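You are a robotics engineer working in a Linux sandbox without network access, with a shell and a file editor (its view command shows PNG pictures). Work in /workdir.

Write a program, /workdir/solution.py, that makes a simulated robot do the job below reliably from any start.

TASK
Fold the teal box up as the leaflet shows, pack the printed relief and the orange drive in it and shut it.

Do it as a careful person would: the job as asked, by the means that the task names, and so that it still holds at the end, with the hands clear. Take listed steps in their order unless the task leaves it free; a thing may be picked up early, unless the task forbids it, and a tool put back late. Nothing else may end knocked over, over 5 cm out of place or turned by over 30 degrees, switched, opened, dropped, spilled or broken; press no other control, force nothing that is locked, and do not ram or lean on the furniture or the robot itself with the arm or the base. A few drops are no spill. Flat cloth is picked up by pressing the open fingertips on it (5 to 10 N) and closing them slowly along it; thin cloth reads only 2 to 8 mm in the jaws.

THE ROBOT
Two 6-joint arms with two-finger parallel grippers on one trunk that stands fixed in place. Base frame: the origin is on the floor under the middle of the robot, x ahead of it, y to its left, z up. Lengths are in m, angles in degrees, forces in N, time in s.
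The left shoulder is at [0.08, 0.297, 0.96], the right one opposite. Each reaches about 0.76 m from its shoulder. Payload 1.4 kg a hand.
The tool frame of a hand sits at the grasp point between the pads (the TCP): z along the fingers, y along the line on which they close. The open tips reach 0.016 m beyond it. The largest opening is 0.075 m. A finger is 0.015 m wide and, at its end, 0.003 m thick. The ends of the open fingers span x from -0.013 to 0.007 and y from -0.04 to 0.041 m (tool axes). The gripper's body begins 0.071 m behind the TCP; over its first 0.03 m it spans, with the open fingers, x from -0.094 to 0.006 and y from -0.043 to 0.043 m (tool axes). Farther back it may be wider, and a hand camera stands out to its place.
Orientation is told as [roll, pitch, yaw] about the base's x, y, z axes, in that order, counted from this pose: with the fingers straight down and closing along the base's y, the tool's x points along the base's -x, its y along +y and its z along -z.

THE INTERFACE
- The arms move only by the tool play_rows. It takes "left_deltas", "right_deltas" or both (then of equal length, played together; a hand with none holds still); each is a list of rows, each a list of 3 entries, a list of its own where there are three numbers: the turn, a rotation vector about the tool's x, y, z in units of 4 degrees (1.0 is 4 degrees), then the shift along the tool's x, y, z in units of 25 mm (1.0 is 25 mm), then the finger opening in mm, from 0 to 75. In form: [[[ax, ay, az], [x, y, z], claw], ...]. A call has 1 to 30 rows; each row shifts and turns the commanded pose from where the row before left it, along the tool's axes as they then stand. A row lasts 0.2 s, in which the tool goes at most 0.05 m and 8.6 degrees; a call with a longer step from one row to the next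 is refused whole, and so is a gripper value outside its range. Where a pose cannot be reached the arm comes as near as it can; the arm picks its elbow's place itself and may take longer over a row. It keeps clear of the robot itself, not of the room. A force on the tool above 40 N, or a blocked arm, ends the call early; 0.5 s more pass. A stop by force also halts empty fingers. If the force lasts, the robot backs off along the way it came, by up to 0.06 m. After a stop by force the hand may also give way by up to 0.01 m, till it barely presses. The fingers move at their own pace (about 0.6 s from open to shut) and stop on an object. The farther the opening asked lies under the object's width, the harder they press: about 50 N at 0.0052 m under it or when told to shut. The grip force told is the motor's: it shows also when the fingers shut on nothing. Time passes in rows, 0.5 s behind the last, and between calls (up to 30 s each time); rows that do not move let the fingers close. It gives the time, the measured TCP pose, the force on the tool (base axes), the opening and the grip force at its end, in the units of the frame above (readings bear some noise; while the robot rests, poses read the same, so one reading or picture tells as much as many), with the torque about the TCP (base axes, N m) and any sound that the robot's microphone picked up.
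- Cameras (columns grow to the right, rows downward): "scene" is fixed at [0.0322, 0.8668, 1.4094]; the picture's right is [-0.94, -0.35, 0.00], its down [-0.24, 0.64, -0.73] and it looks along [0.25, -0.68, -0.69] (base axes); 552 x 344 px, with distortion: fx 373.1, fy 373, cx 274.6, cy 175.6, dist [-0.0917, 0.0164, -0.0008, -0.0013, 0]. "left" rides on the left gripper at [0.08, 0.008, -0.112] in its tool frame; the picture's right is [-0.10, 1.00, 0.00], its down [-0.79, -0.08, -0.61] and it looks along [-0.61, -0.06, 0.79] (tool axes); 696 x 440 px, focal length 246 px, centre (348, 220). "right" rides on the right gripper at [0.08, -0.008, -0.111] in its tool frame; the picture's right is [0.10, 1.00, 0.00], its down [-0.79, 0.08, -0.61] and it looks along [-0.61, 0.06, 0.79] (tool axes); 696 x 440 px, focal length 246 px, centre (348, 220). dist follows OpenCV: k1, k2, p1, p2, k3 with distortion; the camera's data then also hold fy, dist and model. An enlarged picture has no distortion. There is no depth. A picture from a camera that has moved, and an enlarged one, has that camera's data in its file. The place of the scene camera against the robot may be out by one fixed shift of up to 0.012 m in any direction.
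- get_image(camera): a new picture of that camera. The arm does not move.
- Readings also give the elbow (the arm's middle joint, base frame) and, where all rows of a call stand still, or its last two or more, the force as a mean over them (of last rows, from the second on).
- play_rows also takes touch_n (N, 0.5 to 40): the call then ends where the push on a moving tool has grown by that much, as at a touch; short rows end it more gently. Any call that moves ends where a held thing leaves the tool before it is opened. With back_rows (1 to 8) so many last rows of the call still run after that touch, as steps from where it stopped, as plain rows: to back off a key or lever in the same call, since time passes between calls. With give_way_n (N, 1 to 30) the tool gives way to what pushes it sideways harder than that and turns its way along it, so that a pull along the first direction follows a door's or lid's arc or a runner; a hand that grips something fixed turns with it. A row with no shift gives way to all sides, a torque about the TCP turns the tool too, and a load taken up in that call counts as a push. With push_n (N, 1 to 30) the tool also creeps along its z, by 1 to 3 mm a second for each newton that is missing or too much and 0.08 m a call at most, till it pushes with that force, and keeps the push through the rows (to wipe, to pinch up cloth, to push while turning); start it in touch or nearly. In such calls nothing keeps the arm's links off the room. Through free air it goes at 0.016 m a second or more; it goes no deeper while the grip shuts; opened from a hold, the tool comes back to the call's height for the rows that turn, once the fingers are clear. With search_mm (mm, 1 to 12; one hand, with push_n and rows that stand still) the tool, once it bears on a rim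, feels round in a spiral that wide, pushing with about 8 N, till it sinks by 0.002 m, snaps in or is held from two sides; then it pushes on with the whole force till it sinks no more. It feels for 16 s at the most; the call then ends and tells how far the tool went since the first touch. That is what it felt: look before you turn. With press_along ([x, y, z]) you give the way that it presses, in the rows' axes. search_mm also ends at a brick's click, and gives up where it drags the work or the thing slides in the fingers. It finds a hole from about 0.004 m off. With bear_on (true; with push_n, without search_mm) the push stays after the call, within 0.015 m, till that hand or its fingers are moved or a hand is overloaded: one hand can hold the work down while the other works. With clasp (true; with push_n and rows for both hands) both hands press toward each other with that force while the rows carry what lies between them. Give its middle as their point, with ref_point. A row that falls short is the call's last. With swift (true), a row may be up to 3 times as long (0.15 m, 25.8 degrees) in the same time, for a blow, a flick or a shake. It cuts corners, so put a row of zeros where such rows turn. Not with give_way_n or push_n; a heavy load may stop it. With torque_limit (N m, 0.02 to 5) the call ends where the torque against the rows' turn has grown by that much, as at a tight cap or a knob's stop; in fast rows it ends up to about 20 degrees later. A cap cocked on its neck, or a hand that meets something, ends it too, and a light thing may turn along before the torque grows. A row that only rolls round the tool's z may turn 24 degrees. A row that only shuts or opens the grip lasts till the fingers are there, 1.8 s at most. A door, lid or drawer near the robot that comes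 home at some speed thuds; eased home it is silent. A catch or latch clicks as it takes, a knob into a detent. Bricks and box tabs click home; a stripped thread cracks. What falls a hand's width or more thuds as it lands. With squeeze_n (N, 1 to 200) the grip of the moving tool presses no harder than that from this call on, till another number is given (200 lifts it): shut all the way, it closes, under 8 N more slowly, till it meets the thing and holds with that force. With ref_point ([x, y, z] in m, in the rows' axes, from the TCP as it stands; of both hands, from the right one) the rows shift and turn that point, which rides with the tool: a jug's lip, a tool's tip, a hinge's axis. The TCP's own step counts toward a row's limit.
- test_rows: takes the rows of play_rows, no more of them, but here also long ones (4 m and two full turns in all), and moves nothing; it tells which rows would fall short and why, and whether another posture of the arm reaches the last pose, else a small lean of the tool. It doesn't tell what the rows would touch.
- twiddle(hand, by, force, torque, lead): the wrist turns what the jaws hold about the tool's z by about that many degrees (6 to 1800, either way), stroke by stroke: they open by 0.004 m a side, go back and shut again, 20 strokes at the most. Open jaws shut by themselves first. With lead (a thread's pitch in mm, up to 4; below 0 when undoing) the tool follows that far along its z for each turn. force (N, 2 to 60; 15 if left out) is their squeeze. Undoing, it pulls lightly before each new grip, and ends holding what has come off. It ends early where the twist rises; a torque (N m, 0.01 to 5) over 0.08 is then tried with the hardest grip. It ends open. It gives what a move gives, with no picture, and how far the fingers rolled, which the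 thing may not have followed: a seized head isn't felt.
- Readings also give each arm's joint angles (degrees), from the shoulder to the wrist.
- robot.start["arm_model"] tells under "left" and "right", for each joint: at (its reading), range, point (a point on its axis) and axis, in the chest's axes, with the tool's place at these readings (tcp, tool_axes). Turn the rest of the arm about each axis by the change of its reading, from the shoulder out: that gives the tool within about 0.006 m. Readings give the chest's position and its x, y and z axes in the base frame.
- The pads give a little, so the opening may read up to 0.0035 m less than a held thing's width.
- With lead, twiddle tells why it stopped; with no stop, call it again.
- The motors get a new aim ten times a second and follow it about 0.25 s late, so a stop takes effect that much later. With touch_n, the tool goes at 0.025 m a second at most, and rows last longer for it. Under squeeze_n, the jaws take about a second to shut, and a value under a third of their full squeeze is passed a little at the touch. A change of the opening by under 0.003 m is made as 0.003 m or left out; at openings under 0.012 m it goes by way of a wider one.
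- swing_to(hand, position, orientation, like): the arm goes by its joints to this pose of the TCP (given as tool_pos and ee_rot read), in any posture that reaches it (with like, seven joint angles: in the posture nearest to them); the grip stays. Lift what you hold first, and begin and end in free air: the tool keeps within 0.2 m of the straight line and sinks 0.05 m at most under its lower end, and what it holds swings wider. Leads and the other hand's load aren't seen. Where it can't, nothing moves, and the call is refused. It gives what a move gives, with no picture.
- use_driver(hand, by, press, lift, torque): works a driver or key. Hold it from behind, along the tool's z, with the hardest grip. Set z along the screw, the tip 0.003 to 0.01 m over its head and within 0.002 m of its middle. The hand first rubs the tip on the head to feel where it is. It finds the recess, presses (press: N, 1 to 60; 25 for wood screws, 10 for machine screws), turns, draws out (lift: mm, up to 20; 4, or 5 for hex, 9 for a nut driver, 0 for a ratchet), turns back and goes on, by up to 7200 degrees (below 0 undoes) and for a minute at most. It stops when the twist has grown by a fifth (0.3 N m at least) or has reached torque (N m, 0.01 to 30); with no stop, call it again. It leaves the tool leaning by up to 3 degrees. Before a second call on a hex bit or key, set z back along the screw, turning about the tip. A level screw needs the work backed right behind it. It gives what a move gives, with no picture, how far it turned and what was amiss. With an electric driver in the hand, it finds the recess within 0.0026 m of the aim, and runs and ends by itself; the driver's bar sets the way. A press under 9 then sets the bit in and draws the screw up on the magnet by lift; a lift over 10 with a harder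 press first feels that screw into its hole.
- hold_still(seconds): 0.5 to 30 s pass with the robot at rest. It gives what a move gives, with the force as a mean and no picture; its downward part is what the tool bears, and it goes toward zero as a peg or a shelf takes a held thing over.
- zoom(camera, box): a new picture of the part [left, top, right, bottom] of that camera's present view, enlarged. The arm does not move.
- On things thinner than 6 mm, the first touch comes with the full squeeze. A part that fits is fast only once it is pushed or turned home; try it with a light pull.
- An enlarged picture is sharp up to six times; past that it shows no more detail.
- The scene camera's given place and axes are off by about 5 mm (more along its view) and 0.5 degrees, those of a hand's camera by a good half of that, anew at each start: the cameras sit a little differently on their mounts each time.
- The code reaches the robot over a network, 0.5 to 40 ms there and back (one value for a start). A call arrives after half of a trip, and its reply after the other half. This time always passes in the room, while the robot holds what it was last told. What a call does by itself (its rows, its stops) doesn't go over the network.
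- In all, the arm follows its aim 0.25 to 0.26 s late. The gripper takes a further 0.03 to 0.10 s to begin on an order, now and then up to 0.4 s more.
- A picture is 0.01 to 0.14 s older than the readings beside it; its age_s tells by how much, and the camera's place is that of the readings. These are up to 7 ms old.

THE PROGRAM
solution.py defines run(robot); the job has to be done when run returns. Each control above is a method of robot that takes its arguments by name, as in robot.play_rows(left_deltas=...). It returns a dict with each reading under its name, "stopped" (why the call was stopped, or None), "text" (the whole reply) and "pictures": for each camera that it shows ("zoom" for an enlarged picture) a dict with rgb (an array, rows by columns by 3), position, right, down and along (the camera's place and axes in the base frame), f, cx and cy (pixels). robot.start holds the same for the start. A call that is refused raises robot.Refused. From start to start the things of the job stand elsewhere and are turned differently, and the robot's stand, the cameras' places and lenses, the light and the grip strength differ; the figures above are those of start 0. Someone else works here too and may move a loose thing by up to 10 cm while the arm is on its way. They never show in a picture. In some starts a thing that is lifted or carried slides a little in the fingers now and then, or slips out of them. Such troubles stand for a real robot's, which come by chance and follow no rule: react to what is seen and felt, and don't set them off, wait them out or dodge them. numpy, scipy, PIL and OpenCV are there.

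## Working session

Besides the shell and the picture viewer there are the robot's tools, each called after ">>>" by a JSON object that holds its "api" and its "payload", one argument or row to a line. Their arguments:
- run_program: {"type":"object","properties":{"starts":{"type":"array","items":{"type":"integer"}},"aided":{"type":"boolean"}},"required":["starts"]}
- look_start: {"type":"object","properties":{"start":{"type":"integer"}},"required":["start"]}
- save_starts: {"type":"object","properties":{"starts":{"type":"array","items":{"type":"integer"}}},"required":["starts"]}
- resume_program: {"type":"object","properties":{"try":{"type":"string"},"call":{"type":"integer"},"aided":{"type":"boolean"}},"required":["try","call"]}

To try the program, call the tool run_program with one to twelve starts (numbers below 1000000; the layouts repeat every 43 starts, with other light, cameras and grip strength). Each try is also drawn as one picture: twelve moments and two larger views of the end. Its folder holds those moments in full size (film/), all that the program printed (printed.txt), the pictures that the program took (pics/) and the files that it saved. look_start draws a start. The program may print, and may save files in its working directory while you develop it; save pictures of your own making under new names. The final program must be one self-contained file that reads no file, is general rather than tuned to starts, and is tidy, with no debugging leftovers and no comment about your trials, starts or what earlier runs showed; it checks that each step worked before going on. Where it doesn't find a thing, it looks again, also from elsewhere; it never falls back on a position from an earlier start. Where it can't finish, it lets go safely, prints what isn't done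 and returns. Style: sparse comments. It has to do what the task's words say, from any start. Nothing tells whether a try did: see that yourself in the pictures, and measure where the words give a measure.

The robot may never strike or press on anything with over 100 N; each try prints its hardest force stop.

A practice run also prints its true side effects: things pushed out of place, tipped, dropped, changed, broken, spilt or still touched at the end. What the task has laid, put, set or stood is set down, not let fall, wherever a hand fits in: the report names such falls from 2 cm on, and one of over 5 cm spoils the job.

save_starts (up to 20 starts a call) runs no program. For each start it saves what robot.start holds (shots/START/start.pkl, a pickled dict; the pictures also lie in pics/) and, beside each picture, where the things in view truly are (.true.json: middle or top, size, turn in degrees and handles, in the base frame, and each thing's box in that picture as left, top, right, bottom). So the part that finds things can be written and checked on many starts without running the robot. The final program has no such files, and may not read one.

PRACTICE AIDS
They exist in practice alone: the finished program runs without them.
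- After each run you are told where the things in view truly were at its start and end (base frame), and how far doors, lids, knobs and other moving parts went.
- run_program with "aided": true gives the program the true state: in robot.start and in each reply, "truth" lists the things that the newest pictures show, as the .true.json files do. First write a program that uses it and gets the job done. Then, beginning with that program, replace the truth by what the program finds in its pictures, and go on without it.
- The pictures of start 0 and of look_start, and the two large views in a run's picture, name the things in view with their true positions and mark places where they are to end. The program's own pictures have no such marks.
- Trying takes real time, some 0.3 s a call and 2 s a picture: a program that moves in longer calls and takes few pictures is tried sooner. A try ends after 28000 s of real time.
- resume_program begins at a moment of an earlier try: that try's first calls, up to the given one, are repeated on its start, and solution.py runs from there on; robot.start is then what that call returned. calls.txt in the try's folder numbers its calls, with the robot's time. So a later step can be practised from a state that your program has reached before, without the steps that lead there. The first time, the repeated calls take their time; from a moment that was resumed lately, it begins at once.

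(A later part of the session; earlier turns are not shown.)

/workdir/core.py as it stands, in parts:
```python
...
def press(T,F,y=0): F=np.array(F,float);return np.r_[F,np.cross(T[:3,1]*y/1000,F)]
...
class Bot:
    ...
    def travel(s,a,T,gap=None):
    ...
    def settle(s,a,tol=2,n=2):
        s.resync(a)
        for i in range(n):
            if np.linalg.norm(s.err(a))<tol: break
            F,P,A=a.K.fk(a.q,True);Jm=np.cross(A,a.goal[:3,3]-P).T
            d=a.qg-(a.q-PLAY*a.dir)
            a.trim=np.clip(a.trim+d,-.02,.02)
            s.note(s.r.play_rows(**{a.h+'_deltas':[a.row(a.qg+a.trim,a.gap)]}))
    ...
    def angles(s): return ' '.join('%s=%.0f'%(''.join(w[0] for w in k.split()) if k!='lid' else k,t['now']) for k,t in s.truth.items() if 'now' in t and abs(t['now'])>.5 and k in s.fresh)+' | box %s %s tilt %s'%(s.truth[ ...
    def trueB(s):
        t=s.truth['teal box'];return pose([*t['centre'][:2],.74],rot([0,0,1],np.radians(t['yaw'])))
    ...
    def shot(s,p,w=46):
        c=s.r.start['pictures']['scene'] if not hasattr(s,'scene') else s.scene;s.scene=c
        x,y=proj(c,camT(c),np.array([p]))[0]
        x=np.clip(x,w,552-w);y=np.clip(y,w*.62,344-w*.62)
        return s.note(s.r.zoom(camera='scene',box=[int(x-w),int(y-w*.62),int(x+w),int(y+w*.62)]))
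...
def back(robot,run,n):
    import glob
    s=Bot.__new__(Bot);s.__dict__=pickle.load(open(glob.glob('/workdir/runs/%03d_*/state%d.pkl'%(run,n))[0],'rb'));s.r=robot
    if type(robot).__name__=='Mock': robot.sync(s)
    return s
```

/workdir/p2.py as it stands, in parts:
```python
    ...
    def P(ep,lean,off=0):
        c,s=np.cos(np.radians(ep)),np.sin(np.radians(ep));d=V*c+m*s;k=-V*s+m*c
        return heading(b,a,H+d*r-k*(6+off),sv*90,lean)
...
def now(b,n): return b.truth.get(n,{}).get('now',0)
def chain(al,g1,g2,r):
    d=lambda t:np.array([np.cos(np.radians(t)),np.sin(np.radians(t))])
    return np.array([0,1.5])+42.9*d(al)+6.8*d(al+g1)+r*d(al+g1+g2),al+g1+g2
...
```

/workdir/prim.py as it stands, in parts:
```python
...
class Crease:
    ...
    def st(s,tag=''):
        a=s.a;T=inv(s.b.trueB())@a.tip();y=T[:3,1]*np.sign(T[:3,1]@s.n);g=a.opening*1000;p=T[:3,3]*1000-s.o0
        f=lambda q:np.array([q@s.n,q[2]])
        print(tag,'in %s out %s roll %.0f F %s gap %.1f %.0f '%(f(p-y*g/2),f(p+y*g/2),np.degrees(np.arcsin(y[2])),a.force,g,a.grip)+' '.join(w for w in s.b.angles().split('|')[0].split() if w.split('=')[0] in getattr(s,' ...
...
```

```bash
cd /workdir && cat kin.py core.py
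```

```text
import numpy as np
from scipy.spatial.transform import Rotation as Rot
R0=np.diag([-1.,1,-1])
def rpy(r,p,y): return Rot.from_euler('xyz',[r,p,y],degrees=True).as_matrix()@R0
def pose(p,R):
    T=np.eye(4);T[:3,:3]=R;T[:3,3]=p;return T
def rot(axis,a):
    x,y,z=axis;K=np.array([[0,-z,y],[z,0,-x],[-y,x,0]])
    return np.eye(3)+np.sin(a)*K+(1-np.cos(a))*K@K
J=[0,1,3,4,5,6]
class Kin:
    def __init__(s,start,h):
        m=start['arm_model'][h];C=np.array(start['chest axes']).T;c=np.array(start['chest position'])
        s.at=np.radians(m['at'])[J];s.rng=np.radians(m['range'])[J]
        s.pt=np.array(m['point'])[J]@C.T+c
        a=np.array(m['axis'])[J]@C.T;s.ax=a/np.linalg.norm(a,axis=1)[:,None]
        s.T=pose(C@m['tcp']+c,Rot.from_matrix(C@np.array(m['tool_axes']).T).as_matrix())
    def fk(s,q,full=False):
        R=np.eye(3);t=np.zeros(3);P=[];A=[]
        for i in range(6):
            P.append(R@s.pt[i]+t);A.append(R@s.ax[i])
            Ri=rot(s.ax[i],q[i]-s.at[i]);t=t+R@(s.pt[i]-Ri@s.pt[i]);R=R@Ri
        T=pose(t,R)@s.T
        return (T,np.array(P),np.array(A)) if full else T
    def ik(s,T,q):
        q=q.copy()
        for it in range(60):
            F,P,A=s.fk(q,True)
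            e=np.r_[T[:3,3]-F[:3,3],0.2*Rot.from_matrix(T[:3,:3]@F[:3,:3].T).as_rotvec()]
            if np.linalg.norm(e)<1e-5: break
            Jm=np.vstack([np.cross(A,F[:3,3]-P).T,0.2*A.T])
            d=np.linalg.solve(Jm.T@Jm+1e-5*np.eye(6),Jm.T@e)
            q=np.clip(q+d*min(1,0.4/np.abs(d).max()),s.rng[:,0],s.rng[:,1])
        return q,np.linalg.norm(e)
import numpy as np, cv2, pickle
from scipy.spatial.transform import Rotation as Rot
from scipy.optimize import least_squares
from kin import *
import flatfit as ff
from flatfit import camT, proj, dT
np.set_printoptions(linewidth=200,suppress=True,precision=1)
inv=np.linalg.inv
SAG=np.radians([0,.065,.08,.28,.35,0]); PLAY=np.radians([.14,.02,.02,.04,.07,.08]); LAG=np.radians([.13,.35,.3,.22,.2,.22])
KP=np.array([80,80,80,10,10,10.])
TIP=pose([0,0,.016],np.eye(3))
def rv(R): return Rot.from_matrix(R).as_rotvec()
def lg(T): return np.r_[T[:3,3],rv(T[:3,:3])]
def mix(A,B,t): return pose(A[:3,3]+t*(B[:3,3]-A[:3,3]),A[:3,:3]@Rot.from_rotvec(t*rv(A[:3,:3].T@B[:3,:3])).as_matrix())
def press(T,F,y=0): F=np.array(F,float);return np.r_[F,np.cross(T[:3,1]*y/1000,F)]
def unit(v): v=np.array(v,float); return v/np.linalg.norm(v)
def frame(z,x=None,y=None):
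    z=unit(z)
    if x is not None: y=unit(np.cross(z,x)); x=np.cross(y,z)
    else: x=unit(np.cross(y,z)); y=np.cross(z,x)
    return np.c_[x,y,z]
class Arm:
    def __init__(s,start,h):
        s.h=h;s.K=Kin(start,h);s.x=np.zeros(12);s.dir=np.zeros(6);s.q=s.K.at.copy()
        s.read(start);s.cmd=s.meas.copy();s.gap=min(75.,1000*start[h+'_finger_gap'])
        s.mount=inv(s.meas)@camT(start['pictures'][h]);s.goal=s.tip();s.qg=s.q.copy()
    def read(s,r):
        s.meas=pose(r[s.h+'_tool_pos'],rpy(*r[s.h+'_ee_rot']))
        q=s.K.ik(s.meas,np.radians(r[s.h+'_joint angles'])[J])[0]
        s.dir=np.clip(s.dir+(q-s.q)/np.radians(.2),-1,1);s.q=q
        s.force=np.array(r[s.h+'_wrist_force']);s.opening=r[s.h+'_finger_gap'];s.grip=r[s.h+'_grip_force']
    def grav(s,q):
        T,P,A=s.K.fk(q,True)
        c=np.vstack([(P[1:5]+P[2:6])/2,P[5]+T[:3,2]*0.04]);m=np.array([1.3,.9,.45,.35,.7])
        mc=np.cumsum((c*m[:,None])[::-1],0)[::-1];mm=np.cumsum(m[::-1])[::-1]
        arm=mc-mm[:,None]*P[1:]
        return np.r_[0,(np.cross(arm,[0,0,-9.81])*A[1:]).sum(1)]
    def flex(s):
        d=getattr(s,'qc',s.q)-s.q;tau=KP*np.sign(d)*np.maximum(np.abs(d)-LAG,0)
        return s.q+SAG*(s.grav(s.q)-tau)-PLAY*s.dir
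    def tip(s): return s.K.fk(s.flex()+s.x[:6])@TIP
    def cam(s,q=None,x=None):
        x=s.x if x is None else x
        return s.K.fk((s.flex() if q is None else q)+x[:6])@s.mount@dT(x[6:])
    def joints(s,T,q0=None):
        q,e=s.K.ik(T@inv(TIP),(s.qg if q0 is None else q0))
        q=q-s.x[:6]-SAG*s.grav(q)
        return q,e,np.degrees(np.minimum(q-s.K.rng[:,0],s.K.rng[:,1]-q).min())
    def solve(s,T):
        d=T[:3,3]-s.K.pt[0];az=np.arctan2(d[1],d[0]);x=-T[:3,0]
        best=None
        for j7 in (0,-1.5,1.5):
            r=s.joints(T,np.array([az,1.,1.4,.6,np.pi/2,j7]))
            if best is None or r[1]<best[1]: best=r
            if r[1]<1e-4: break
        return best
    def row(s,q,gap):
        s.qc=np.clip(q,s.K.rng[:,0],s.K.rng[:,1]);T=s.K.fk(s.qc);d=inv(s.cmd)@T;s.cmd=T
        return [(np.degrees(rv(d[:3,:3]))/4).tolist(),(d[:3,3]/.025).tolist(),float(np.clip(gap,0,75))]
class Bot:
    def __init__(s,robot):
        s.r=robot;s.L=Arm(robot.start,'left');s.R=Arm(robot.start,'right');s.arms=[s.L,s.R];s.truth={};s.obs=[];s.note(robot.start);s.n=0
    def note(s,r):
        if 'left_tool_pos' in r:
            for a in s.arms: a.read(r)
            s.clock=r['clock']
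        for t in r.get('truth',[]): s.truth[t['name'].replace('teal box ','')]=t
        s.fresh=[t['name'].replace('teal box ','') for t in r.get('truth',[])]
        if 'out of reach' in r.get('text',''): r['stopped']=r['text'][r['text'].find('out of reach')-11:][:400]
        if r.get('stopped'):
            print('STOP',r['stopped'][:400])
            for a in getattr(s,'moving',[]): a.cmd=a.meas.copy();a.qc=a.q.copy();a.goal=a.tip();a.qg=a.q.copy();a.W=np.zeros(6)
        for k in r:
            if 'sound' in k or 'heard' in k: print('SOUND',k,r[k])
        s.n=getattr(s,'n',0)+1
        if type(s.r).__name__!='Mock':
            d={k:v for k,v in s.__dict__.items() if k not in('r','last')}
            if d.get('scene'): d['scene']=dict(d['scene'],rgb=None)
            pickle.dump(d,open('state%d.pkl'%s.n,'wb'))
        return r
    def steps(s,a,way,v,w):
        out=[];T0,g0,W0=a.goal,a.gap,getattr(a,'W',np.zeros(6))
        for T in way:
            g,W=g0,np.zeros(6)
            if isinstance(T,tuple):
                if len(T)>2: W=T[2]
                g=g0 if T[1] is None else T[1];T=T[0]
            n=max(1,int(np.ceil(max(np.linalg.norm(T[:3,3]-T0[:3,3])/v,np.degrees(np.linalg.norm(rv(T0[:3,:3].T@T[:3,:3])))/w,np.linalg.norm(W[:3]-W0[:3])/5)-1e-6)))
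            out+=[(mix(T0,T,(i+1)/n),g0+(g-g0)*(i+1)/n,W0+(W-W0)*(i+1)/n) for i in range(n)];T0,g0,W0=T,g,W
        return out
    def play(s,ways,v=.03,w=7,lead=1.,**k):
        st={a:s.steps(a,way,v,w) for a,way in ways.items()};n=max(map(len,st.values()))
        rows={}
        for a,S in st.items():
            S=S+[S[-1]]*(n-len(S));rows[a]=[]
            for T,g,W in S:
                q,e,m=a.joints(T)
                if e>.002 or m<0: print('REACH',a.h,T[:3,3]*1000,'%.4f %.1f'%(e,m),np.degrees(q))
                if np.abs(q-a.qg).max()>1e-5: a.trim=lead*(LAG+PLAY)*np.tanh((q-a.qg)/np.radians(.15))
                a.qg=q;a.goal=T;a.gap=g;a.W=W
                F,P,A=a.K.fk(q+a.x[:6],True);Jv=np.cross(A,T[:3,3]-P);a.bias=(Jv@W[:3]+A@W[3:])*(1/KP+np.r_[0,SAG[1:]])
                a.bias*=min(1,.103/(np.linalg.norm(a.bias@Jv)+1e-9))
                if hasattr(s,'watch'): s.watch(a)
                rows[a].append(a.row(q+getattr(a,'trim',0)+a.bias,g))
        s.moving=list(rows)
        for i in range(0,n,30):
            r=s.note(s.r.play_rows(**{a.h+'_deltas':R[i:i+30] for a,R in rows.items()},**k))
            if r.get('stopped'): break
        return r
    def travel(s,a,T,gap=None):
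        if isinstance(T,tuple): T,gap=T[:2]
        q=a.solve(T)[0];n=int(np.abs(q-a.qg).max()/.05)+1;q0=a.qg
        way=[(a.K.fk(k+a.x[:6]+SAG*a.grav(k))@TIP,gap) for k in q0+np.linspace(0,1,n+1)[1:,None]*(q-q0)]
        out=[];last=a.goal
        for i,(P,g) in enumerate(way):
            nxt=way[min(i+1,n-1)][0];d=lg(inv(last)@nxt)
            if i==n-1 or np.linalg.norm(d[:3])>.04 or np.linalg.norm(d[3:])>.122: out.append((P,g));last=P
        return s.play({a:out},v=.04)
    def go(s,a,*way,**k): return s.play({a:way},**k)
    def err(s,a): return (a.tip()[:3,3]-a.goal[:3,3])*1000
    def resync(s,a):
        q=a.q+LAG*a.dir
        if np.abs(q-a.qc).max()>np.radians(1.3):
            print('resync',np.degrees(q-a.qc));a.qc=q;a.cmd=a.K.fk(q);a.qg=a.q.copy();g=a.goal;a.goal=a.tip();s.go(a,g)
    def settle(s,a,tol=2,n=2):
        s.resync(a)
        for i in range(n):
            if np.linalg.norm(s.err(a))<tol: break
            F,P,A=a.K.fk(a.q,True);Jm=np.cross(A,a.goal[:3,3]-P).T
            d=a.qg-(a.q-PLAY*a.dir)
            a.trim=np.clip(a.trim+d,-.02,.02)
            s.note(s.r.play_rows(**{a.h+'_deltas':[a.row(a.qg+a.trim,a.gap)]}))
    def pic(s,c): return s.note(s.r.get_image(camera=c))['pictures'][c]
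    def angles(s): return ' '.join('%s=%.0f'%(''.join(w[0] for w in k.split()) if k!='lid' else k,t['now']) for k,t in s.truth.items() if 'now' in t and abs(t['now'])>.5 and k in s.fresh)+' | box %s %s tilt %s'%(s.truth['teal box']['centre'],s.truth['teal box']['yaw'],s.truth['teal box']['tilt'])
    def trueB(s):
        t=s.truth['teal box'];return pose([*t['centre'][:2],.74],rot([0,0,1],np.radians(t['yaw'])))
    def see(s,a):
        p=s.pic(a.h);f=ff.fit(p,inv(s.B)@a.cam())
        if f: s.obs.append((a,a.flex(),f));s.solve()
        return p,f
    def solve(s):
        def res(x):
            B=s.B@dT(np.r_[x[24:27],0,0,x[27]]);R=[]
            for a,q,f in s.obs:
                i=12*s.arms.index(a)
                R.append(np.linalg.cholesky(f['H']).T@lg(inv(f['T'])@inv(B)@a.cam(q,x[i:i+12]))/np.sqrt(f['n'])/.25)
            sd=np.r_[np.radians([1,1,1,2.5,2.5,2.5]),.002,.002,.003,[.004]*3]
            return np.r_[np.ravel(R),x[:12]/sd,x[12:24]/sd,(B[2,3]-.74)/.002]
        o=least_squares(res,np.r_[s.L.x,s.R.x,0,0,0,0],method='lm' if len(s.obs)>0 else 'trf');x=o.x
        s.L.x,s.R.x=x[:12],x[12:24];s.B=s.B@dT(np.r_[x[24:27],0,0,x[27]]);s.rms=np.sqrt((o.fun[:-25]**2).sum()/len(s.obs))*.25
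        for a in s.arms: a.goal=a.K.fk(a.qg+a.x[:6]+SAG*a.grav(a.qg))@TIP
    def at(s,p,R): return s.B@pose(np.array(p)/1000,R)
    def loc(s,a): return (inv(s.B)@a.tip())[:3,3]*1000
    def calibrate(s,a):
        c=s.B[:3,3];sg=1 if a is s.L else -1
        for dp,(r,p,y) in (([-.12,0,.16],(0,0,-60)),([-.08,0,.10],(-25,-15,-20)),([-.05,0,.15],(0,0,0)),([-.08,0,.10],(25,-15,20)),([-.12,0,.12],(0,-10,60))):
            P=c+dp+[0,sg*.02,0];az=np.degrees(np.arctan2(P[1]-sg*.3,P[0]-.06))
            R=rot([0,0,1],np.radians(az))@rpy(r,p,y)
            for i in range(30):
                q,e,m=a.joints(pose(P,R),a.K.at)
                if e<1e-3 and m>8 and q[2]>.5: break
                P=P-.01*np.array([np.cos(np.radians(az)),np.sin(np.radians(az)),0])
            s.go(a,pose(P,R),v=.04,w=7);p,f=s.see(a)
        print(a.h,'rms %.2f'%s.rms,np.degrees(a.x[:6]),a.x[6:9]*1000,'B',lg(inv(s.trueB())@s.B)[[0,1,2,5]]*[1000,1000,1000,57.3])
    def park(s,a): s.go(a,pose([.27,.42 if a is s.L else -.36,.93],rpy(0,0,0)),v=.04,w=7)
    def shot(s,p,w=46):
        c=s.r.start['pictures']['scene'] if not hasattr(s,'scene') else s.scene;s.scene=c
        x,y=proj(c,camT(c),np.array([p]))[0]
        x=np.clip(x,w,552-w);y=np.clip(y,w*.62,344-w*.62)
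        return s.note(s.r.zoom(camera='scene',box=[int(x-w),int(y-w*.62),int(x+w),int(y+w*.62)]))
    def dump(s,name):
        r=s.r;s.scene=getattr(s,'scene',None) or r.start['pictures']['scene'];s.r=None;pickle.dump(s,open('/workdir/st/'+name+'.pkl','wb'));s.r=r;print('dump',name,'after call',s.n)
def load(robot,name,fresh=0):
    s=pickle.load(open('/workdir/st/'+name+'.pkl','rb'));s.r=robot
    if fresh and 'left_tool_pos' in robot.start and type(robot).__name__!='Mock':
        for a in s.arms:
            a.read(robot.start);a.cmd=a.meas.copy();a.qc=a.q.copy();a.qg=a.q.copy();a.goal=a.tip();a.W=np.zeros(6);a.gap=min(75,a.opening*1000)
    return s
def tipzoom(b,a,w=110,cx=348,cy=185):
    return b.note(b.r.zoom(camera=a.h,box=[cx-w,int(cy-w*.632),cx+w,int(cy+w*.632)]))

def back(robot,run,n):
    import glob
    s=Bot.__new__(Bot);s.__dict__=pickle.load(open(glob.glob('/workdir/runs/%03d_*/state%d.pkl'%(run,n))[0],'rb'));s.r=robot
    if type(robot).__name__=='Mock': robot.sync(s)
    return s
```

```bash
cd /workdir && cat prim.py p2.py && cat solution.py
```

```text
from core import *
class Crease:
    def __init__(s,b,a,o,n,L,sx=1,lean=0):
        s.b,s.a,s.o,s.n,s.L,s.sx,s.lean=b,a,np.r_[o,0.],np.r_[n,0.],L,sx,lean
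        s.t=np.cross([0,0,1],s.n);s.o0=s.o.copy()
    def P(s,u,z,phi,gap,cmd=None,f=0,both=0):
        t=np.radians(phi+getattr(s,'dr',0));c=s.n*np.cos(t)+[0,0,np.sin(t)]
        Rf=frame(s.n*np.sin(t)-[0,0,np.cos(t)],x=s.sx*s.t)@rot([0,1,0],-np.radians(s.lean))
        T=s.b.at(s.o+s.n*u+[0,0,z]+c*gap/2,Rf)
        return T,(gap if cmd is None else cmd),press(T,[0,0,-f],(both-1)*np.sign(Rf[:,1]@c)*gap/2)
    def st(s,tag=''):
        a=s.a;T=inv(s.b.trueB())@a.tip();y=T[:3,1]*np.sign(T[:3,1]@s.n);g=a.opening*1000;p=T[:3,3]*1000-s.o0
        f=lambda q:np.array([q@s.n,q[2]])
        print(tag,'in %s out %s roll %.0f F %s gap %.1f %.0f '%(f(p-y*g/2),f(p+y*g/2),np.degrees(np.arcsin(y[2])),a.force,g,a.grip)+' '.join(w for w in s.b.angles().split('|')[0].split() if w.split('=')[0] in getattr(s,'show','fw wt iw bw lid llw rlw lf ls rs').split()))
    def sync(s): s.b.B=s.b.trueB()
    def groove(s,roll,first):
        b,a,P,L=s.b,s.a,s.P,s.L;g=L+18
        if first: b.go(a,P(-10,60,-3,g))
        s.sync();b.go(a,P(-10,10,-3,g));b.settle(a)
        b.go(a,P(-10,3,-3,g,f=6,both=1),v=.004)
        b.go(a,P(-6,3,-3,g-8,f=6,both=1),P(-3,3,-3,g-14,f=6,both=1))
        a.gap=0;b.go(a,*[P(-1,3,-2,L-1,0,f=8,both=not first)]*5,squeeze_n=16);s.st('shut')
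        g=a.opening*1000
        b.go(a,*[P(-1,3,0,g,0,f=14)]*2,squeeze_n=20)
        b.go(a,P(-1.5,3,roll,g,0,f=13),w=5);s.st('roll')
        a.gap=L+18;b.go(a,*[P(-2,3,roll,g,L+18,f=2)]*3,P(-10,12,roll/2,L+18),P(-12,12,0,L+18));s.st('rest')
    def sweep(s,end=140,hold=0):
        b,a,P,L=s.b,s.a,s.P,s.L;D=min(L+3,40);r=D*.5
        s.sync();b.go(a,P(-D,10,0,75));b.settle(a);b.go(a,P(-D,3,0,75,f=18),v=.004)
        b.go(a,*[P(-D,3,0,g,f=18) for g in np.arange(71,D+2,-4)],squeeze_n=30);s.st('up')
        way=[P(-D,3,ph,D*np.cos(np.radians(ph))+2,f=18) for ph in (7,14,21,28)]
        for th in range(125,end+1,7):
            t=np.radians(th);x,z=D+r*np.cos(t)+1.5*np.sin(t),r*np.sin(t)-1.5-1.5*np.cos(t)
            way.append(P(-D,3,np.degrees(np.arctan2(z,x)),np.hypot(x,z),f=20))
        b.go(a,*way);s.st('over')
        for i in range(hold): b.note(b.r.hold_still(seconds=30))
        b.go(a,P(-D,3,28,D,f=10),P(-D,3,14,D+10,f=8),P(-D,8,5,70));s.st('rest')
    def over(s,th0,end,phmax=28,S=16,N=20):
        b,a,P,L=s.b,s.a,s.P,s.L;t=np.radians(th0);d=min(68-L*np.cos(t),42);h=L*np.sin(t)-3;s.d=d
        b.travel(a,P(-d,70,0,75));b.resync(a);s.sync();b.go(a,P(-d,h+12,0,75));b.settle(a);b.go(a,P(-d,8,0,75),v=.008)
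        b.go(a,P(-d,3,0,75),P(-d,3,0,75,f=6),v=.002,squeeze_n=S)
        way=[P(-d,3,0,70,70,f=N)];ph=0;last=70
        for th in np.arange(th0,end+1,5.):
            t=np.radians(th);E=np.array([d+L*np.cos(t),L*np.sin(t)-3]);n=np.linalg.norm(E)
            ph=np.clip(np.degrees(np.arctan2(E[1],E[0])-np.arcsin(min(1,h/n)))+2,ph,min(phmax,ph+4));p=np.radians(ph)
            g=E@[np.cos(p),np.sin(p)]+1.5 if th<90+ph else (d*np.sin(t)+1.5)/np.sin(t-p)
            way.append(P(-d,3,ph,g,max(g-4,0),f=N))
            if th%30<5 or th>end-5: b.go(a,*way);way=[];s.st(th)
        s.ph,s.g=ph,g
    def off(s):
        b,a,P,d=s.b,s.a,s.P,s.d
        b.go(a,P(-d,3,s.ph,d+3,f=10),P(-d,3,14,d+15,f=8),P(-d,8,5,70),P(-d,8,5,70));s.st('rest')
    def reach(s,d,h,ph):
        p=np.radians(ph);k=d*np.sin(p)+h+1.5*np.cos(p)
        return d*np.cos(p)+np.sqrt(max(s.L**2-k*k,16)),ph+np.degrees(np.arcsin(min(1,k/s.L)))
    def land(s,d,h,ph=0):
        b,a,P=s.b,s.a,s.P
        b.travel(a,P(-d,70,ph,75));b.resync(a);s.sync();b.go(a,P(-d,h+12,ph,75));b.settle(a);b.go(a,P(-d,7,ph,75),v=.008)
        b.go(a,P(-d,3,ph,75),P(-d,3,ph,75,f=5),v=.002)
    def roll(s):
        y=(inv(s.b.B)@s.a.tip())[:3,1];return np.degrees(np.arcsin(y[2]*np.sign(y@s.n)))
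    def tips(s):
        T=inv(s.b.B)@s.a.tip();y=T[2,1]*np.sign(T[:3,1]@s.n)*s.a.opening*500
        return T[2,3]*1000-y,T[2,3]*1000+y
    def anchor(s,d):
        T=inv(s.b.B)@s.a.tip();y=T[:3,1]*np.sign(T[:3,1]@s.n)
        p=T[:3,3]*1000-y*s.a.opening*500;s.o=p+s.n*d-[0,0,3]
    def stroke(s,th,end=140,N=22,top=28,hold=0,S=6):
        b,a,P,L=s.b,s.a,s.P,s.L;h=L*np.sin(np.radians(th));d=min(70-L*np.cos(np.radians(th)),44);low=th<2.5
        p0=-3.2 if th<7 else -1;s.sync();o=s.o.copy()
        b.go(a,P(-d,h+12,p0,75));b.settle(a);b.go(a,P(-d,7,p0,75),v=.008)
        g=s.reach(d,h,0)[0];t,p=np.radians([end,top]);last=(d*np.sin(t)+1.5)/np.sin(t-p)-2
        b.go(a,P(-d,3,p0,75),P(-d,3,p0,75,f=5),P(-d,3,p0,75,f=N),*[P(-d,3,p0,g,g-12,f=N)]*3,v=.002,squeeze_n=14 if th<7 else S)
        s.anchor(d);s.st('sq')
        for part in ([[-2.8,-2.4,-2,-1.6,-1.2,-.6,0,2,7,14,top]] if low else ([[-2.5,-1.8,-1,0,2,6,10]] if th<7 else [[2,6,10]])+[[13,16,19],[22,top,top]]):
            way=[]
            for ph in part:
                g,t=s.reach(d,h,max(ph,0))
                if t-ph>65: g=max(g-8,d*np.cos(np.radians(ph))+2)
                g=min(g,a.opening*1000)
                way.append(P(-d,3,ph,g,g-12 if th<20 else last,f=N))
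            b.go(a,*way,squeeze_n=14 if low else 10 if part[0]<0 else S);s.anchor(d);s.st('roll %.0f %.0f'%(g,t))
        g=a.opening*1000
        if th>=20 and g<d*np.cos(p)+8:
            b.go(a,*[P(-d,3,top,x,last,f=N) for x in np.linspace(g,last+2,5)],squeeze_n=14);s.st('over');g=a.opening*1000
            for i in range(hold): b.note(b.r.hold_still(seconds=30))
        b.go(a,P(-d,3,top,min(g+10,75),min(g+20,75),f=12),P(-d,3,top,min(g+20,75),min(g+35,75),f=10),P(-d,3,top-4,65,70,f=8),P(-d,3,top/2,75,f=6),P(-d,4,7,75,f=2),P(-d,12,0,75))
        s.st('rest');s.o=o;print(b.angles().split('|')[1])
    def lift(s,name,end=140,hold=0):
        b,a=s.b,s.a;b.travel(a,s.P(-30,70,0,75));b.resync(a)
        for i in range(8):
            b.pic(a.h);th=b.truth.get(name,{}).get('now',0)
            if th>(65 if end<150 else 85): break
            s.stroke(th,end,hold=hold)
        b.go(a,a.goal@pose([0,0,-.06],np.eye(3)))
from prim import *
def stroke(s,th,N=22,top=28,tight=3.5,hold=4,end=135):
    b,a,P,L=s.b,s.a,s.P,s.L;t0=np.radians(th);h=L*np.sin(t0)-3;d=min(69-L*np.cos(t0),44)
    s.sync();o=s.o.copy()
    b.go(a,P(-d,h+15,-1,75));b.settle(a);b.go(a,P(-d,7,-1,75),v=.008)
    g=d+L*np.cos(t0)+1.5*np.sin(t0)
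    b.go(a,P(-d,3,-1,75),P(-d,3,-1,75,f=5),P(-d,3,-1,75,f=N),*[P(-d,3,-1,g,g-8,f=N)]*4,v=.002,squeeze_n=5)
    g0=a.opening*1000;s.st('sq');d2=d+g0-g
    s.anchor(d)
    hh=L*np.sin(t0)+1.5-1.5*np.cos(t0)-3+g0*np.sin(np.radians(1))
    def model(ph):
        p=np.radians(ph);k=d2*np.sin(p)+hh+1.5*np.cos(p)
        k=min(k,L*.9);return d2*np.cos(p)+np.sqrt(L*L-k*k)+1.5*np.sin(t0),ph+np.degrees(np.arcsin(k/L))
    way=[]
    for ph in [*np.linspace(2,top,9),top]:
        g,t=model(ph);c=g-1-(tight-1)*ph/top
        way.append(P(-d,3,ph,c,c,f=N))
    b.go(a,*way,squeeze_n=14);s.st('roll %.0f %.0f'%(c,t))
    if t-top>55:
        p=np.radians(top);T=np.radians(end);last=(d2*np.sin(T)+1.5)/np.sin(T-p)-2
        b.go(a,*[P(-d,3,top,x,f=N) for x in np.linspace(c,last,7)],squeeze_n=20);s.st('over')
    b.note(b.r.hold_still(seconds=hold))
    g=a.opening*1000
    b.go(a,P(-d,3,top,min(g+10,75),min(g+20,75),f=12),P(-d,3,top,min(g+20,75),min(g+35,75),f=10),P(-d,3,top-4,65,70,f=8),P(-d,3,top/2,75,f=6),P(-d,4,7,75,f=2),P(-d,12,0,75))
    s.st('rest');s.o=o;print(b.angles().split('|')[1])
def sweep(s,th,end,hold=6):
    b,a,P,L=s.b,s.a,s.P,s.L;s.sync();r=L*.7;e=L*np.cos(np.radians(th))+1.5;D=min(68-e,56)
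    b.go(a,P(-D,L+10,0,75));b.settle(a);b.go(a,P(-D,7,0,75),v=.008)
    b.go(a,P(-D,3,0,75),P(-D,3,0,75,f=18),v=.002,squeeze_n=30)
    way=[P(-D,3,0,g,f=18) for g in np.arange(D+e,D+3,-5)]
    for th in np.linspace(95,end,int((end-95)/7)+2):
        t=np.radians(th);x,z=D+r*np.cos(t)+1.5*np.sin(t),r*np.sin(t)-1.5-1.5*np.cos(t)
        ph=min(np.degrees(np.arctan2(z,x)),(th-90)*.7,28);p=np.radians(ph)
        g=(D*np.sin(t)+1.5+1.5*np.cos(t))/np.sin(t-p) if ph<np.degrees(np.arctan2(z,x)) else np.hypot(x,z)
        way.append(P(-D,3,ph,g,f=18))
    b.go(a,*way);s.st('over')
    b.note(b.r.hold_still(seconds=hold))
    b.go(a,P(-D,3,ph*.7,g+15,f=10),P(-D,3,ph*.3,70,f=8),P(-D,8,0,75),P(-D,L+10,0,75));s.st('rest')
def fold(s,name,end,upto=50):
    b,a=s.b,s.a;b.go(a,a.goal@pose([0,0,-.05],np.eye(3)));b.travel(a,s.P(-30,70,0,75));b.resync(a)
    for i in range(7):
        b.pic(a.h);th=b.truth.get(name,{}).get('now',0)
        if th>upto: break
        if th<7: s.stroke(th)
        else: stroke(s,th)
    if end: sweep(s,th,end)
def planar(x,y,yaw): return pose([x,y,.74],rot([0,0,1],np.radians(yaw)))
def upright(b,a,p,turn=0,lean=0):
    w=(b.B@np.r_[np.array(p)/1000,1])[:3];az=np.degrees(np.arctan2(*(w-a.K.pt[0])[1::-1]))
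    return pose(w,rot([0,0,1],np.radians(az))@rpy(0,-lean,0)@rot([0,0,1],np.radians(turn)))
def up(T,h): return pose(T[:3,3]+[0,0,h/1000],T[:3,:3])
def drag(b,a,B,p=(0,0,3),N=12,turn=0):
    b.B=b.trueB();T=upright(b,a,p,turn);G=B@inv(b.B)@T;d=unit(G[:3,3]-T[:3,3])*.35*N
    b.travel(a,up(T,70),75);b.go(a,up(T,8));b.settle(a)
    b.go(a,T,(T,75,press(T,[0,0,-N])),v=.003)
    W=press(T,d+[0,0,-N])
    b.go(a,(mix(T,G,.02),75,W),(G,75,W),(G,75,press(G,[0,0,-N])),v=.008,w=2)
    b.go(a,G,up(G,70));b.B=b.trueB();print('drag',b.angles())
def pin(b,a,p,N=12,lean=25):
    T=upright(b,a,p,0,lean);b.travel(a,up(T,90),0);b.go(a,up(T,10));b.settle(a)
    b.go(a,T,(T,0,press(T,[0,0,-N])),v=.003);a.pinned=T
def unpin(b,a): b.go(a,a.pinned,up(a.pinned,90))
def heading(b,a,p,beta,lean=0):
    x=upright(b,a,p)[:3,0];d=beta+np.degrees(np.arctan2(b.B[1,0],b.B[0,0])-np.arctan2(-x[1],-x[0]))
    return upright(b,a,p,-np.clip((d+180)%360-180,-104,104),lean)
def ear(b,a,su,sv,sig,end=150,r=36,hold=3):
    n=np.array([su,0,0.]);t=np.radians(sig);e=n*np.cos(t)+[0,0,np.sin(t)];m=-n*np.sin(t)+[0,0,np.cos(t)];V=np.array([0,sv,0.])
    H=np.array([81.5*su,83.2*sv,1.5])+e*14
    def P(ep,lean,off=0):
        c,s=np.cos(np.radians(ep)),np.sin(np.radians(ep));d=V*c+m*s;k=-V*s+m*c
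        return heading(b,a,H+d*r-k*(6+off),sv*90,lean)
    for lean in (0,8,16,24):
        if all(e_<1e-3 and m_>5 and q_[2]>.6 for q_,e_,m_ in [a.solve(P(ep,lean)) for ep in (0,45,90,135,end)]): break
    else: print('no ear pose')
    over=max(0,(inv(b.B)@P(0,lean))[0,0]*su)*34
    S=P(0,lean,16+over);b.travel(a,up(S,60),0);b.go(a,S);b.settle(a)
    b.go(a,*[P(ep,lean) for ep in np.linspace(0,end,16)]);b.pic(a.h);print('ear',su,sv,lean,b.err(a),b.angles())
    b.note(b.r.hold_still(seconds=hold))
    b.go(a,*[P(ep,lean) for ep in np.linspace(end,60,7)],up(P(60,lean),60));b.pic(a.h);print(' rest',b.angles())
def balls(a,T=None):
    T=a.goal if T is None else T;g=a.gap/2;B=[]
    for sy in (1,-1):
        for h,r,xs in ((4,5,(0,)),(14,7,(-1,-11)),(28,8,(-2,-14,-26)),(44,11,(-5,-22,-40)),(62,14,(-8,-32,-56,-78))): B+=[(x,sy*(g+r*.6),-h,r) for x in xs]
    B+=[(x,y,-100,20) for x in (-12,-44,-76) for y in (-30,0,30)]+[(-44,0,z,36) for z in (-135,-170,-205)]+[(80,0,-128,22),(45,0,-140,12),(10,0,-150,12)]
    B=np.array(B,float)/1000;F,P,A=a.K.fk(a.qg,True)
    arm=[np.r_[P[3],.05],np.r_[P[4],.045]]+[np.r_[P[3]+(P[2]-P[3])*t,.042] for t in (.25,.5,.75,1)]
    return np.vstack([np.c_[B[:,:3]@T[:3,:3].T+T[:3,3],B[:,3]],arm])
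def apart(b):
    A,C=balls(b.L),balls(b.R);return (np.linalg.norm(A[:,None,:3]-C[:,:3],axis=2)-A[:,None,3]-C[:,3]).min()*1000
def now(b,n): return b.truth.get(n,{}).get('now',0)
def chain(al,g1,g2,r):
    d=lambda t:np.array([np.cos(np.radians(t)),np.sin(np.radians(t))])
    return np.array([0,1.5])+42.9*d(al)+6.8*d(al+g1)+r*d(al+g1+g2),al+g1+g2
def front_up(b,a,g):
    c=Crease(b,a,[-15,-86.6],[0,-1],43,sx=-1)
    def G(al,ga,gap,cmd=None,r=16):
        p,psi=chain(al,ga,ga,r);ph=psi-90;q=p-gap/2*np.array([np.cos(np.radians(ph)),np.sin(np.radians(ph))])
        return c.P(q[0],q[1],ph,gap,cmd)
    S=G(0,g,30);b.go(a,(G(0,g,30,r=55)[0],30));b.settle(a);b.go(a,S);b.settle(a)
    b.go(a,*[G(0,g,3,0)]*6,squeeze_n=15);c.st('grip')
    b.go(a,*[G(al,g+(6-g)*al/92,3,0) for al in np.linspace(6,92,16)]);b.pic(a.h);c.st('up');b.shot(b.B[:3,3],80)
    b.note(b.r.hold_still(seconds=5))
    b.go(a,*[G(al,6+(92-al)/3,3,0) for al in np.linspace(92,55,6)],*[G(55,18,3,30)]*3,G(55,18,30,r=55));b.pic(a.h);c.st('rest')
def front_over(b,a,al,g1,g2):
    c=Crease(b,a,[-15,-86.6],[0,-1],43,sx=-1)
    def face(al,g1,g2,r,off=0):
        p,psi=chain(al,g1,g2,r);t=np.radians(psi);return p+(2.5+off)*np.array([np.sin(t),-np.cos(t)])
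    A=face(al,g1,g2,16,12)
    b.go(a,c.P(A[0]+15,95,-20,40));b.go(a,c.P(*A,-25,40));b.settle(a)
    way=[c.P(*face(al+(90-al)*t,g1+(32-g1)*t,g2+(32-g2)*t,16+4*t),-25,40) for t in np.linspace(0,1,7)]
    b.go(a,*way);b.pic(a.h);c.st('push')
    for part in (((38,21,-30),(45,22,-32),(52,23,-28)),((60,24,-22),(68,25,-16),(75,25,-10)),((82,25,-5),(90,25,0))):
        way=[]
        for ga,r,ph in part:
            A=face(90,ga,ga,r,-1);way.append(c.P(*A,ph,(1.5-A[0])/np.cos(np.radians(ph))))
        b.go(a,*way,v=.005,squeeze_n=25);b.pic(a.h);c.st(ga)
    b.go(a,*[c.P(*A,0,9.8,5)]*4);b.pic(a.h);c.st('clamp');b.shot(b.B[:3,3],80)
    b.go(a,*[c.P(A[0]-10,A[1],0,30)]*3,c.P(A[0]-10,80,0,30));b.pic(a.h);c.st('rest');print(b.angles())
def flat(s,N=22,top=24):
    b,a,P,L=s.b,s.a,s.P,s.L;d=min(68-L,40);s.sync();o=s.o.copy();p0=-2.4
    b.go(a,P(-d,14,p0,75));b.settle(a);b.go(a,P(-d,7,p0,75),v=.008)
    b.go(a,P(-d,3,p0,75),P(-d,3,p0,75,f=N,both=1),P(-d,3,p0,75,f=N,both=1),v=.002)
    for i in range(3):
        e=s.roll()-p0-getattr(s,'dr',0);s.dr=getattr(s,'dr',0)+e;s.anchor(d)
        if abs(e)<.7 or type(b.r).__name__=='Mock': break
        b.go(a,*[P(-d,3,p0,75,f=N,both=1)]*2)
    g=d+L
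    b.go(a,P(-d,3,p0-.4,75,f=N),*[P(-d,3,p0+x,g,g-12,f=N) for x in (-.4,-.4,-.2,0,.2,.4,.7,1)],squeeze_n=14);s.st('sq %.1f'%s.dr)
    way=[]
    for ph in (-.5,2,6,10,14,18,top):
        g=min(s.reach(d,0,max(ph,0))[0],a.opening*1000);way.append(P(-d,3,ph,g,g-5,f=N))
    b.go(a,*way);s.st('roll')
    b.go(a,P(-d,3,top,65,70,f=10),P(-d,3,top/2,75,f=6),P(-d,4,7,75,f=2),P(-d,12,0,75));s.st('rest');s.o=o
import sys; sys.path.insert(0,'/workdir')
from p2 import *
def run(robot):
    b=back(robot,51,192);L,R=b.L,b.R;b.B=b.trueB()
    c=Crease(b,R,[-15,-133],[0,-1],43.6,sx=-1)
    for i in range(5 if type(robot).__name__!='Mock' else 1):
        b.pic('right');th=now(b,'wall top')+now(b,'inner wall')
        if th>55: break
        if th<5: flat(c,top=22)
        else: stroke(c,th,end=125,top=24)
    print(b.n)
    if th<55: return
    b.B=b.trueB();front_up(b,R,max(th/2,30));print(b.n)
    b.B=b.trueB();front_over(b,R,now(b,'front wall') or 50,now(b,'wall top') or 20,now(b,'inner wall') or 20)
    print(b.n)
```

```bash
cd /workdir && cat chk.sh mock.py hist.py mont.py | head -120
```

```text
python3 mock.py ${1:-13} 2>&1| grep -E "REACH|Error|Refused|^time" | awk 'NR<4||/^time|Error|Refused/'
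import pickle,json,sys,numpy as np
from kin import *
class Mock:
    class Refused(Exception): pass
    def __init__(s,st):
        s.start=pickle.load(open(f'/workdir/shots/{st}/start.pkl','rb'));T={}
        for c in ('scene','left','right'):
            for t in json.load(open(f'/workdir/shots/{st}/pics/000_{c}.true.json'))['things']: T[t['name']]=t
        s.start['truth']=list(T.values());s.K={h:Kin(s.start,h) for h in('left','right')};s.q={h:s.K[h].at for h in s.K}
        s.T={h:pose(s.start[h+'_tool_pos'],rpy(*s.start[h+'_ee_rot'])) for h in s.K};s.g={h:75 for h in s.K};s.t=0;s.hist=[]
    def sync(s,b):
        for a in b.arms: s.T[a.h]=a.cmd.copy();s.q[a.h]=a.q.copy();s.g[a.h]=a.gap
    def reply(s):
        r=dict(stopped=None,text='',clock=s.t,truth=s.start['truth'],pictures={})
        for h in s.K:
            T=s.K[h].fk(s.q[h]);q=np.insert(np.degrees(s.q[h]),2,0)
            r.update({h+'_tool_pos':T[:3,3],h+'_ee_rot':Rot.from_matrix(T[:3,:3]@R0).as_euler('xyz',degrees=True),h+'_joint angles':q,h+'_wrist_force':[0,0,0],h+'_torque':[0,0,0],h+'_finger_gap':s.g[h]/1000,h+'_grip_force':0})
        return r
    def play_rows(s,**k):
        for h in s.K:
            for a,d,g in k.get(h+'_deltas',[]):
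                if np.linalg.norm(a)*4>8.6 or np.linalg.norm(d)>2: raise s.Refused('step')
                s.T[h]=s.T[h]@pose(np.array(d)*.025,Rot.from_rotvec(np.array(a)*4,degrees=True).as_matrix());s.g[h]=g
                s.q[h]=s.K[h].ik(s.T[h],s.q[h])[0];s.t+=.2
        s.t+=.5;return s.reply()
    def hold_still(s,seconds): return s.reply()
    def get_image(s,camera): return dict(pictures={camera:dict(s.start['pictures'][camera],rgb=s.start['pictures'][camera]['rgb']*0)},truth=s.start['truth'])
    def zoom(s,camera,box): return dict(pictures={'zoom':s.start['pictures'][camera]},truth=s.start['truth'])
if __name__=='__main__':
    import core,runpy
    TB=core.Bot.trueB;m=Mock(int(sys.argv[1]));core.Bot.dump=lambda s,n:None;core.Bot.rms=0
    core.Bot.trueB=lambda s:s.B if hasattr(s,"B") else TB(s)
    ld=core.load
    def load(r,n,f=0):
        b=ld(r,n);r.sync(b);return b
    core.load=load
    import p2
    lo={}
    def watch(s,a):
        d=p2.apart(s)
        if d<25: lo[s.n]=min(lo.get(s.n,99),round(d))
        w=a.K.fk(a.q*0+a.qg+a.bias,True)[1][3:]
        if w[:,0].min()<.23: lo[-s.n]=round(w[:,0].min()*1000)
    core.Bot.watch=watch
    runpy.run_path('solution.py')['run'](m);print('time',m.t,lo)
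import sys,glob
from prim import *
class Mock:
    def sync(s,b): pass
run,i0,i1=map(int,sys.argv[1:4]);h=sys.argv[4] if len(sys.argv)>4 else 'L'
for n in range(i0,i1+1):
    try: b=back(Mock(),run,n)
    except IndexError: continue
    for k in h:
        a=getattr(b,k);T=inv(b.trueB())@a.tip();G=inv(b.trueB())@a.goal;g=a.opening*1000
        print(n,k,(T[:3,3]*1000-T[:3,1]*g/2),(T[:3,3]*1000+T[:3,1]*g/2),'err',(T[:3,3]-G[:3,3])*1000,'F',a.force,'%.1f %.0f'%(g,a.grip),b.angles() if k==h[-1] else '')
import sys,cv2,numpy as np,glob
def mont(files,out,cols=2,w=None):
    ims=[cv2.imread(f) if isinstance(f,str) else f for f in files]
    W=w or max(i.shape[1] for i in ims)
    ims=[cv2.resize(i,(W,int(i.shape[0]*W/i.shape[1])),interpolation=cv2.INTER_AREA if W<i.shape[1] else cv2.INTER_CUBIC) for i in ims]
    H=max(i.shape[0] for i in ims)
    o=[]
    for f,i in zip(files,ims):
        i=np.pad(i,((0,H-i.shape[0]),(0,0),(0,0)))
        if isinstance(f,str): cv2.putText(i,f.split('/')[-1][:-4],(4,16),0,0.5,(0,255,255),1)
        o.append(i)
    while len(o)%cols:o.append(o[0]*0)
    cv2.imwrite(out,np.vstack([np.hstack(o[j:j+cols]) for j in range(0,len(o),cols)]))
if __name__=='__main__':
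    mont(sys.argv[3:],'/workdir/v/m.png',int(sys.argv[1]),int(sys.argv[2]) or None)
```

```bash
cd /workdir && cat flatfit.py; ls runs/052_start13 runs/052_start13/film | head -60
```

```text
import numpy as np, cv2
from kin import *
from scipy.ndimage import map_coordinates
HALF=[(0,-176.6),(27.5,-176.6),(29,-179.5),(60,-179.5),(61.5,-176.6),(75.4,-176.6),(78.4,-129.5),(82.2,-129.5),(84,-129.5),(84,-138.4),(112,-138.4),(121.6,-121),(121.6,-83.2),(123.3,-83.2),(123.3,83.2),(121.6,83.2),(121.6,113),(112,132.4),(84,132.4),(84,129.7),(77.1,129.7),(77.1,135),(86,138),(97,148),(105,160),(110.6,172),(110.6,270),(77.1,283),(77.1,291),(71,292),(60,324.5),(0,324.5)]
OUT=np.array(HALF+[(-u,v) for u,v in HALF[-2:0:-1]])/1000
def samples(step=0.004):
    P=[];D=[]
    for a,b in zip(OUT,np.roll(OUT,-1,0)):
        L=np.linalg.norm(b-a)
        if L<0.0095: continue
        for t in np.arange(0.003,L-0.002,step):
            P.append([*(a+(b-a)*t/L),0.003]);D.append([*((b-a)/L),0])
    return np.array(P),np.array(D)
SP,SD=samples()
def camT(p): return pose(p['position'],Rot.from_matrix(np.array([p['right'],p['down'],p['along']]).T).as_matrix())
def proj(p,T,P):
    X=(P-T[:3,3])@T[:3,:3]
    z=np.maximum(X[:,2],1e-3);x=X[:,0]/z;y=X[:,1]/z
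    if 'dist' in p:
        k1,k2,p1,p2,k3=p['dist'];r=np.minimum(x*x+y*y,2);g=1+r*(k1+r*(k2+r*k3))
        x,y=x*g+2*p1*x*y+p2*(r+2*x*x),y*g+p1*(r+2*y*y)+2*p2*x*y
    return np.c_[x*p['f']+p['cx']-.5,y*p.get('fy',p['f'])+p['cy']-.5]
def feat(rgb):
    a=rgb.astype('f4');r,g,b=a[...,0],a[...,1],a[...,2]
    teal=(g-r)/(g+r+20)
    return teal,(r-b)/(r+b+20),0.5*(g+b)-0.72*r
def match(p,F,T,P,D,rng):
    a=proj(p,T,P);t=proj(p,T,P+D*1e-3)-a;t/=np.linalg.norm(t,axis=1)[:,None]
    n=np.c_[t[:,1],-t[:,0]]
    o=proj(p,T,P+np.cross(D,[0,0,1])*1e-3)-a
    n*=np.sign((o*n).sum(1))[:,None]
    s=np.arange(-rng-3,rng+3.01,0.5)
    X=a[:,None]+s[None,:,None]*n[:,None]
    g=lambda im:map_coordinates(im,[X[...,1],X[...,0]],order=1,cval=np.nan)
    te,wd,f=g(F[0]),g(F[1]),g(F[2])
    k=6
    ok=(te[:,:-2*k]>0.12)&(wd[:,2*k:]>0.1)
    gr=np.nan_to_num(f[:,k-1:-k-1]-f[:,k+1:-k+1 or None])*ok
    i=gr.argmax(1);good=(gr.max(1)>1)&(i>0)&(i<gr.shape[1]-1)
    off=np.zeros(len(P))
    for j in np.where(good)[0]:
        seg=f[j,i[j]:i[j]+2*k+1];hi=seg[:2].mean();lo=seg[-2:].mean()
        if not hi-lo>8: good[j]=False;continue
        off[j]=s[i[j]]-.25+0.5*np.clip((seg-lo)/(hi-lo),-.2,1.2).sum()
    return a+off[:,None]*n,n,good
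def dT(x): return pose(x[:3],Rot.from_rotvec(x[3:]).as_matrix())
def fit(p,T,P=SP,D=SD,ranges=(30,20,12,8,4,3,2,2)):
    F=feat(p['rgb'])
    for rng in ranges:
        m,n,g=match(p,F,T,P,D,rng)
        if g.sum()<20: return None
        for it in range(3):
            res=lambda x:((proj(p,T@dT(x),P[g])-m[g])*n[g]).sum(1)
            r=res(np.zeros(6));Jm=np.array([(res(e*1e-5)-r)/1e-5 for e in np.eye(6)]).T
            w=1/(1+(r/(0.25*rng))**2)
            H=Jm.T@(Jm*w[:,None])
            pr=np.diag([1e4]*3+[1e3]*3)*(rng/4)**2
            T=T@dT(-np.linalg.solve(H+pr,Jm.T@(w*r)))
    return dict(T=T,n=g.sum(),rms=np.sqrt((w*r*r).sum()/w.sum()),H=H,P=P[g],m=m[g],nn=n[g],r=r,idx=np.where(g)[0])
def draw(p,T,col=(0,0,255),im=None):
    if im is None: im=p['rgb'][:,:,::-1].copy()
    cv2.polylines(im,[(proj(p,T,np.c_[OUT,0*OUT[:,0]+.003])*16).astype('i4')],True,col,1,cv2.LINE_AA,4);return im
runs/052_start13:
calls.txt
film
film.png
pics
printed.txt
solution.py
state193.pkl
state194.pkl
state195.pkl
state196.pkl
state197.pkl
state198.pkl
state199.pkl
state200.pkl
state201.pkl
state202.pkl
state203.pkl
state204.pkl
state205.pkl
state206.pkl
state207.pkl
state208.pkl
state209.pkl
state210.pkl
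state211.pkl
state212.pkl
state213.pkl
state214.pkl
state215.pkl
state216.pkl
state217.pkl
state218.pkl
state219.pkl
state220.pkl
state221.pkl
state222.pkl
state223.pkl
state224.pkl
state225.pkl
state226.pkl
state227.pkl
state228.pkl
state229.pkl
state230.pkl
state231.pkl
state232.pkl
state233.pkl
state234.pkl
state235.pkl
state236.pkl

runs/052_start13/film:
00_313s.png
01_313s.png
02_330s.png
03_330s.png
04_330s.png
05_348s.png
06_348s.png
```

```bash
cd /workdir && cat > p3.py <<'E'
from p2 import *
def Q(s,u,z,phi,gap,F=(0,0),cmd=None):
    t=np.radians(phi);T=s.P(u-gap*np.cos(t),z-gap*np.sin(t),phi,gap)[0]
    return T,(gap if cmd is None else cmd),press(T,s.n*F[0]+[0,0,F[1]],np.sign(T[:3,1]@s.n)*gap/2)
def I(s,u,z,phi,gap,F=(0,0),cmd=None):
    T=s.P(u,z,phi,gap)[0]
    return T,(gap if cmd is None else cmd),press(T,s.n*F[0]+[0,0,F[1]],-np.sign(T[:3,1]@s.n)*gap/2)
def poke(s,L,top=28,S=8,ph=-35,g=25):
    b,a=s.b,s.a
    b.travel(a,Q(s,L+14,50,ph,g));b.go(a,Q(s,L+14,9,ph,g));b.settle(a)
    b.go(a,Q(s,L+12,1.4,ph,g),Q(s,L+10,1.4,ph,g,(-1,-3)),Q(s,L,1.4,ph,g,(-3,-3)),Q(s,L,1.4,ph,g,(-S-2,-2)),v=.003);s.st('edge')
    for part in ((1,2,4,7,10),(14,18),(22,top)):
        way=[]
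        for th in part:
            t=np.radians(th);e=np.array([np.cos(t),np.sin(t)]);way.append(Q(s,L*e[0],1.5+L*e[1],ph,g,-S*e+2*np.array([-e[1],e[0]])))
        b.go(a,*way,v=.005);s.st(th)
    b.go(a,Q(s,L*e[0]+25,L*e[1],ph,g));b.pic(a.h);s.st('rest')
def face(al,g1,g2,r,off=0):
    p,psi=chain(al,g1,g2,r);t=np.radians(psi);return p+(4+off)*np.array([np.sin(t),-np.cos(t)])
def rollover(c):
    b,a=c.b,c.a
    b.go(a,I(c,112,20,-55,0),I(c,108,3,-55,0));b.settle(a)
    b.go(a,I(c,105,2,-55,0,(0,-2)),I(c,70,2,-55,0,(-2,-2)),v=.006);c.st('under')
    way=[I(c,*face(al,al/6,al/6,20),-55+max(0,al-40)*.6,max(0,al-40)*.8) for al in np.linspace(8,90,12)]
    b.go(a,*way);b.pic(a.h);c.st('up')
    way=[I(c,*face(90,ga,ga,20),-25,40) for ga in (22,32)]
    b.go(a,*way);b.pic(a.h);c.st('push')
    for part in (((38,21,-30),(45,22,-32),(52,23,-28)),((60,24,-22),(68,25,-16),(75,25,-10)),((82,25,-5),(90,25,0))):
        way=[]
        for ga,r,ph in part:
            A=face(90,ga,ga,r,-2.5);way.append(c.P(*A,ph,(1.5-A[0])/np.cos(np.radians(ph))))
        b.go(a,*way,v=.005,squeeze_n=25);b.pic(a.h);c.st(ga)
    b.go(a,*[c.P(*A,0,9.8,5)]*4);b.pic(a.h);c.st('clamp');b.shot(b.B[:3,3],80)
    b.go(a,*[c.P(A[0]-10,A[1],0,30)]*3,c.P(A[0]-10,80,0,30));b.pic(a.h);c.st('rest');print(b.angles())
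E
cat > solution.py <<'E'
import sys; sys.path.insert(0,'/workdir')
from p3 import *
def run(robot):
    b=back(robot,51,192);L,R=b.L,b.R;b.B=b.trueB()
    c=Crease(b,R,[0,-86.6],[0,-1],90,sx=-1)
    b.pic('right');poke(c,90);print(b.n)
    if now(b,'front wall')<3 and type(robot).__name__!='Mock': return
    rollover(c);print(b.n)
E
sh chk.sh
```

```text
time 25.999999999999964 {}
```

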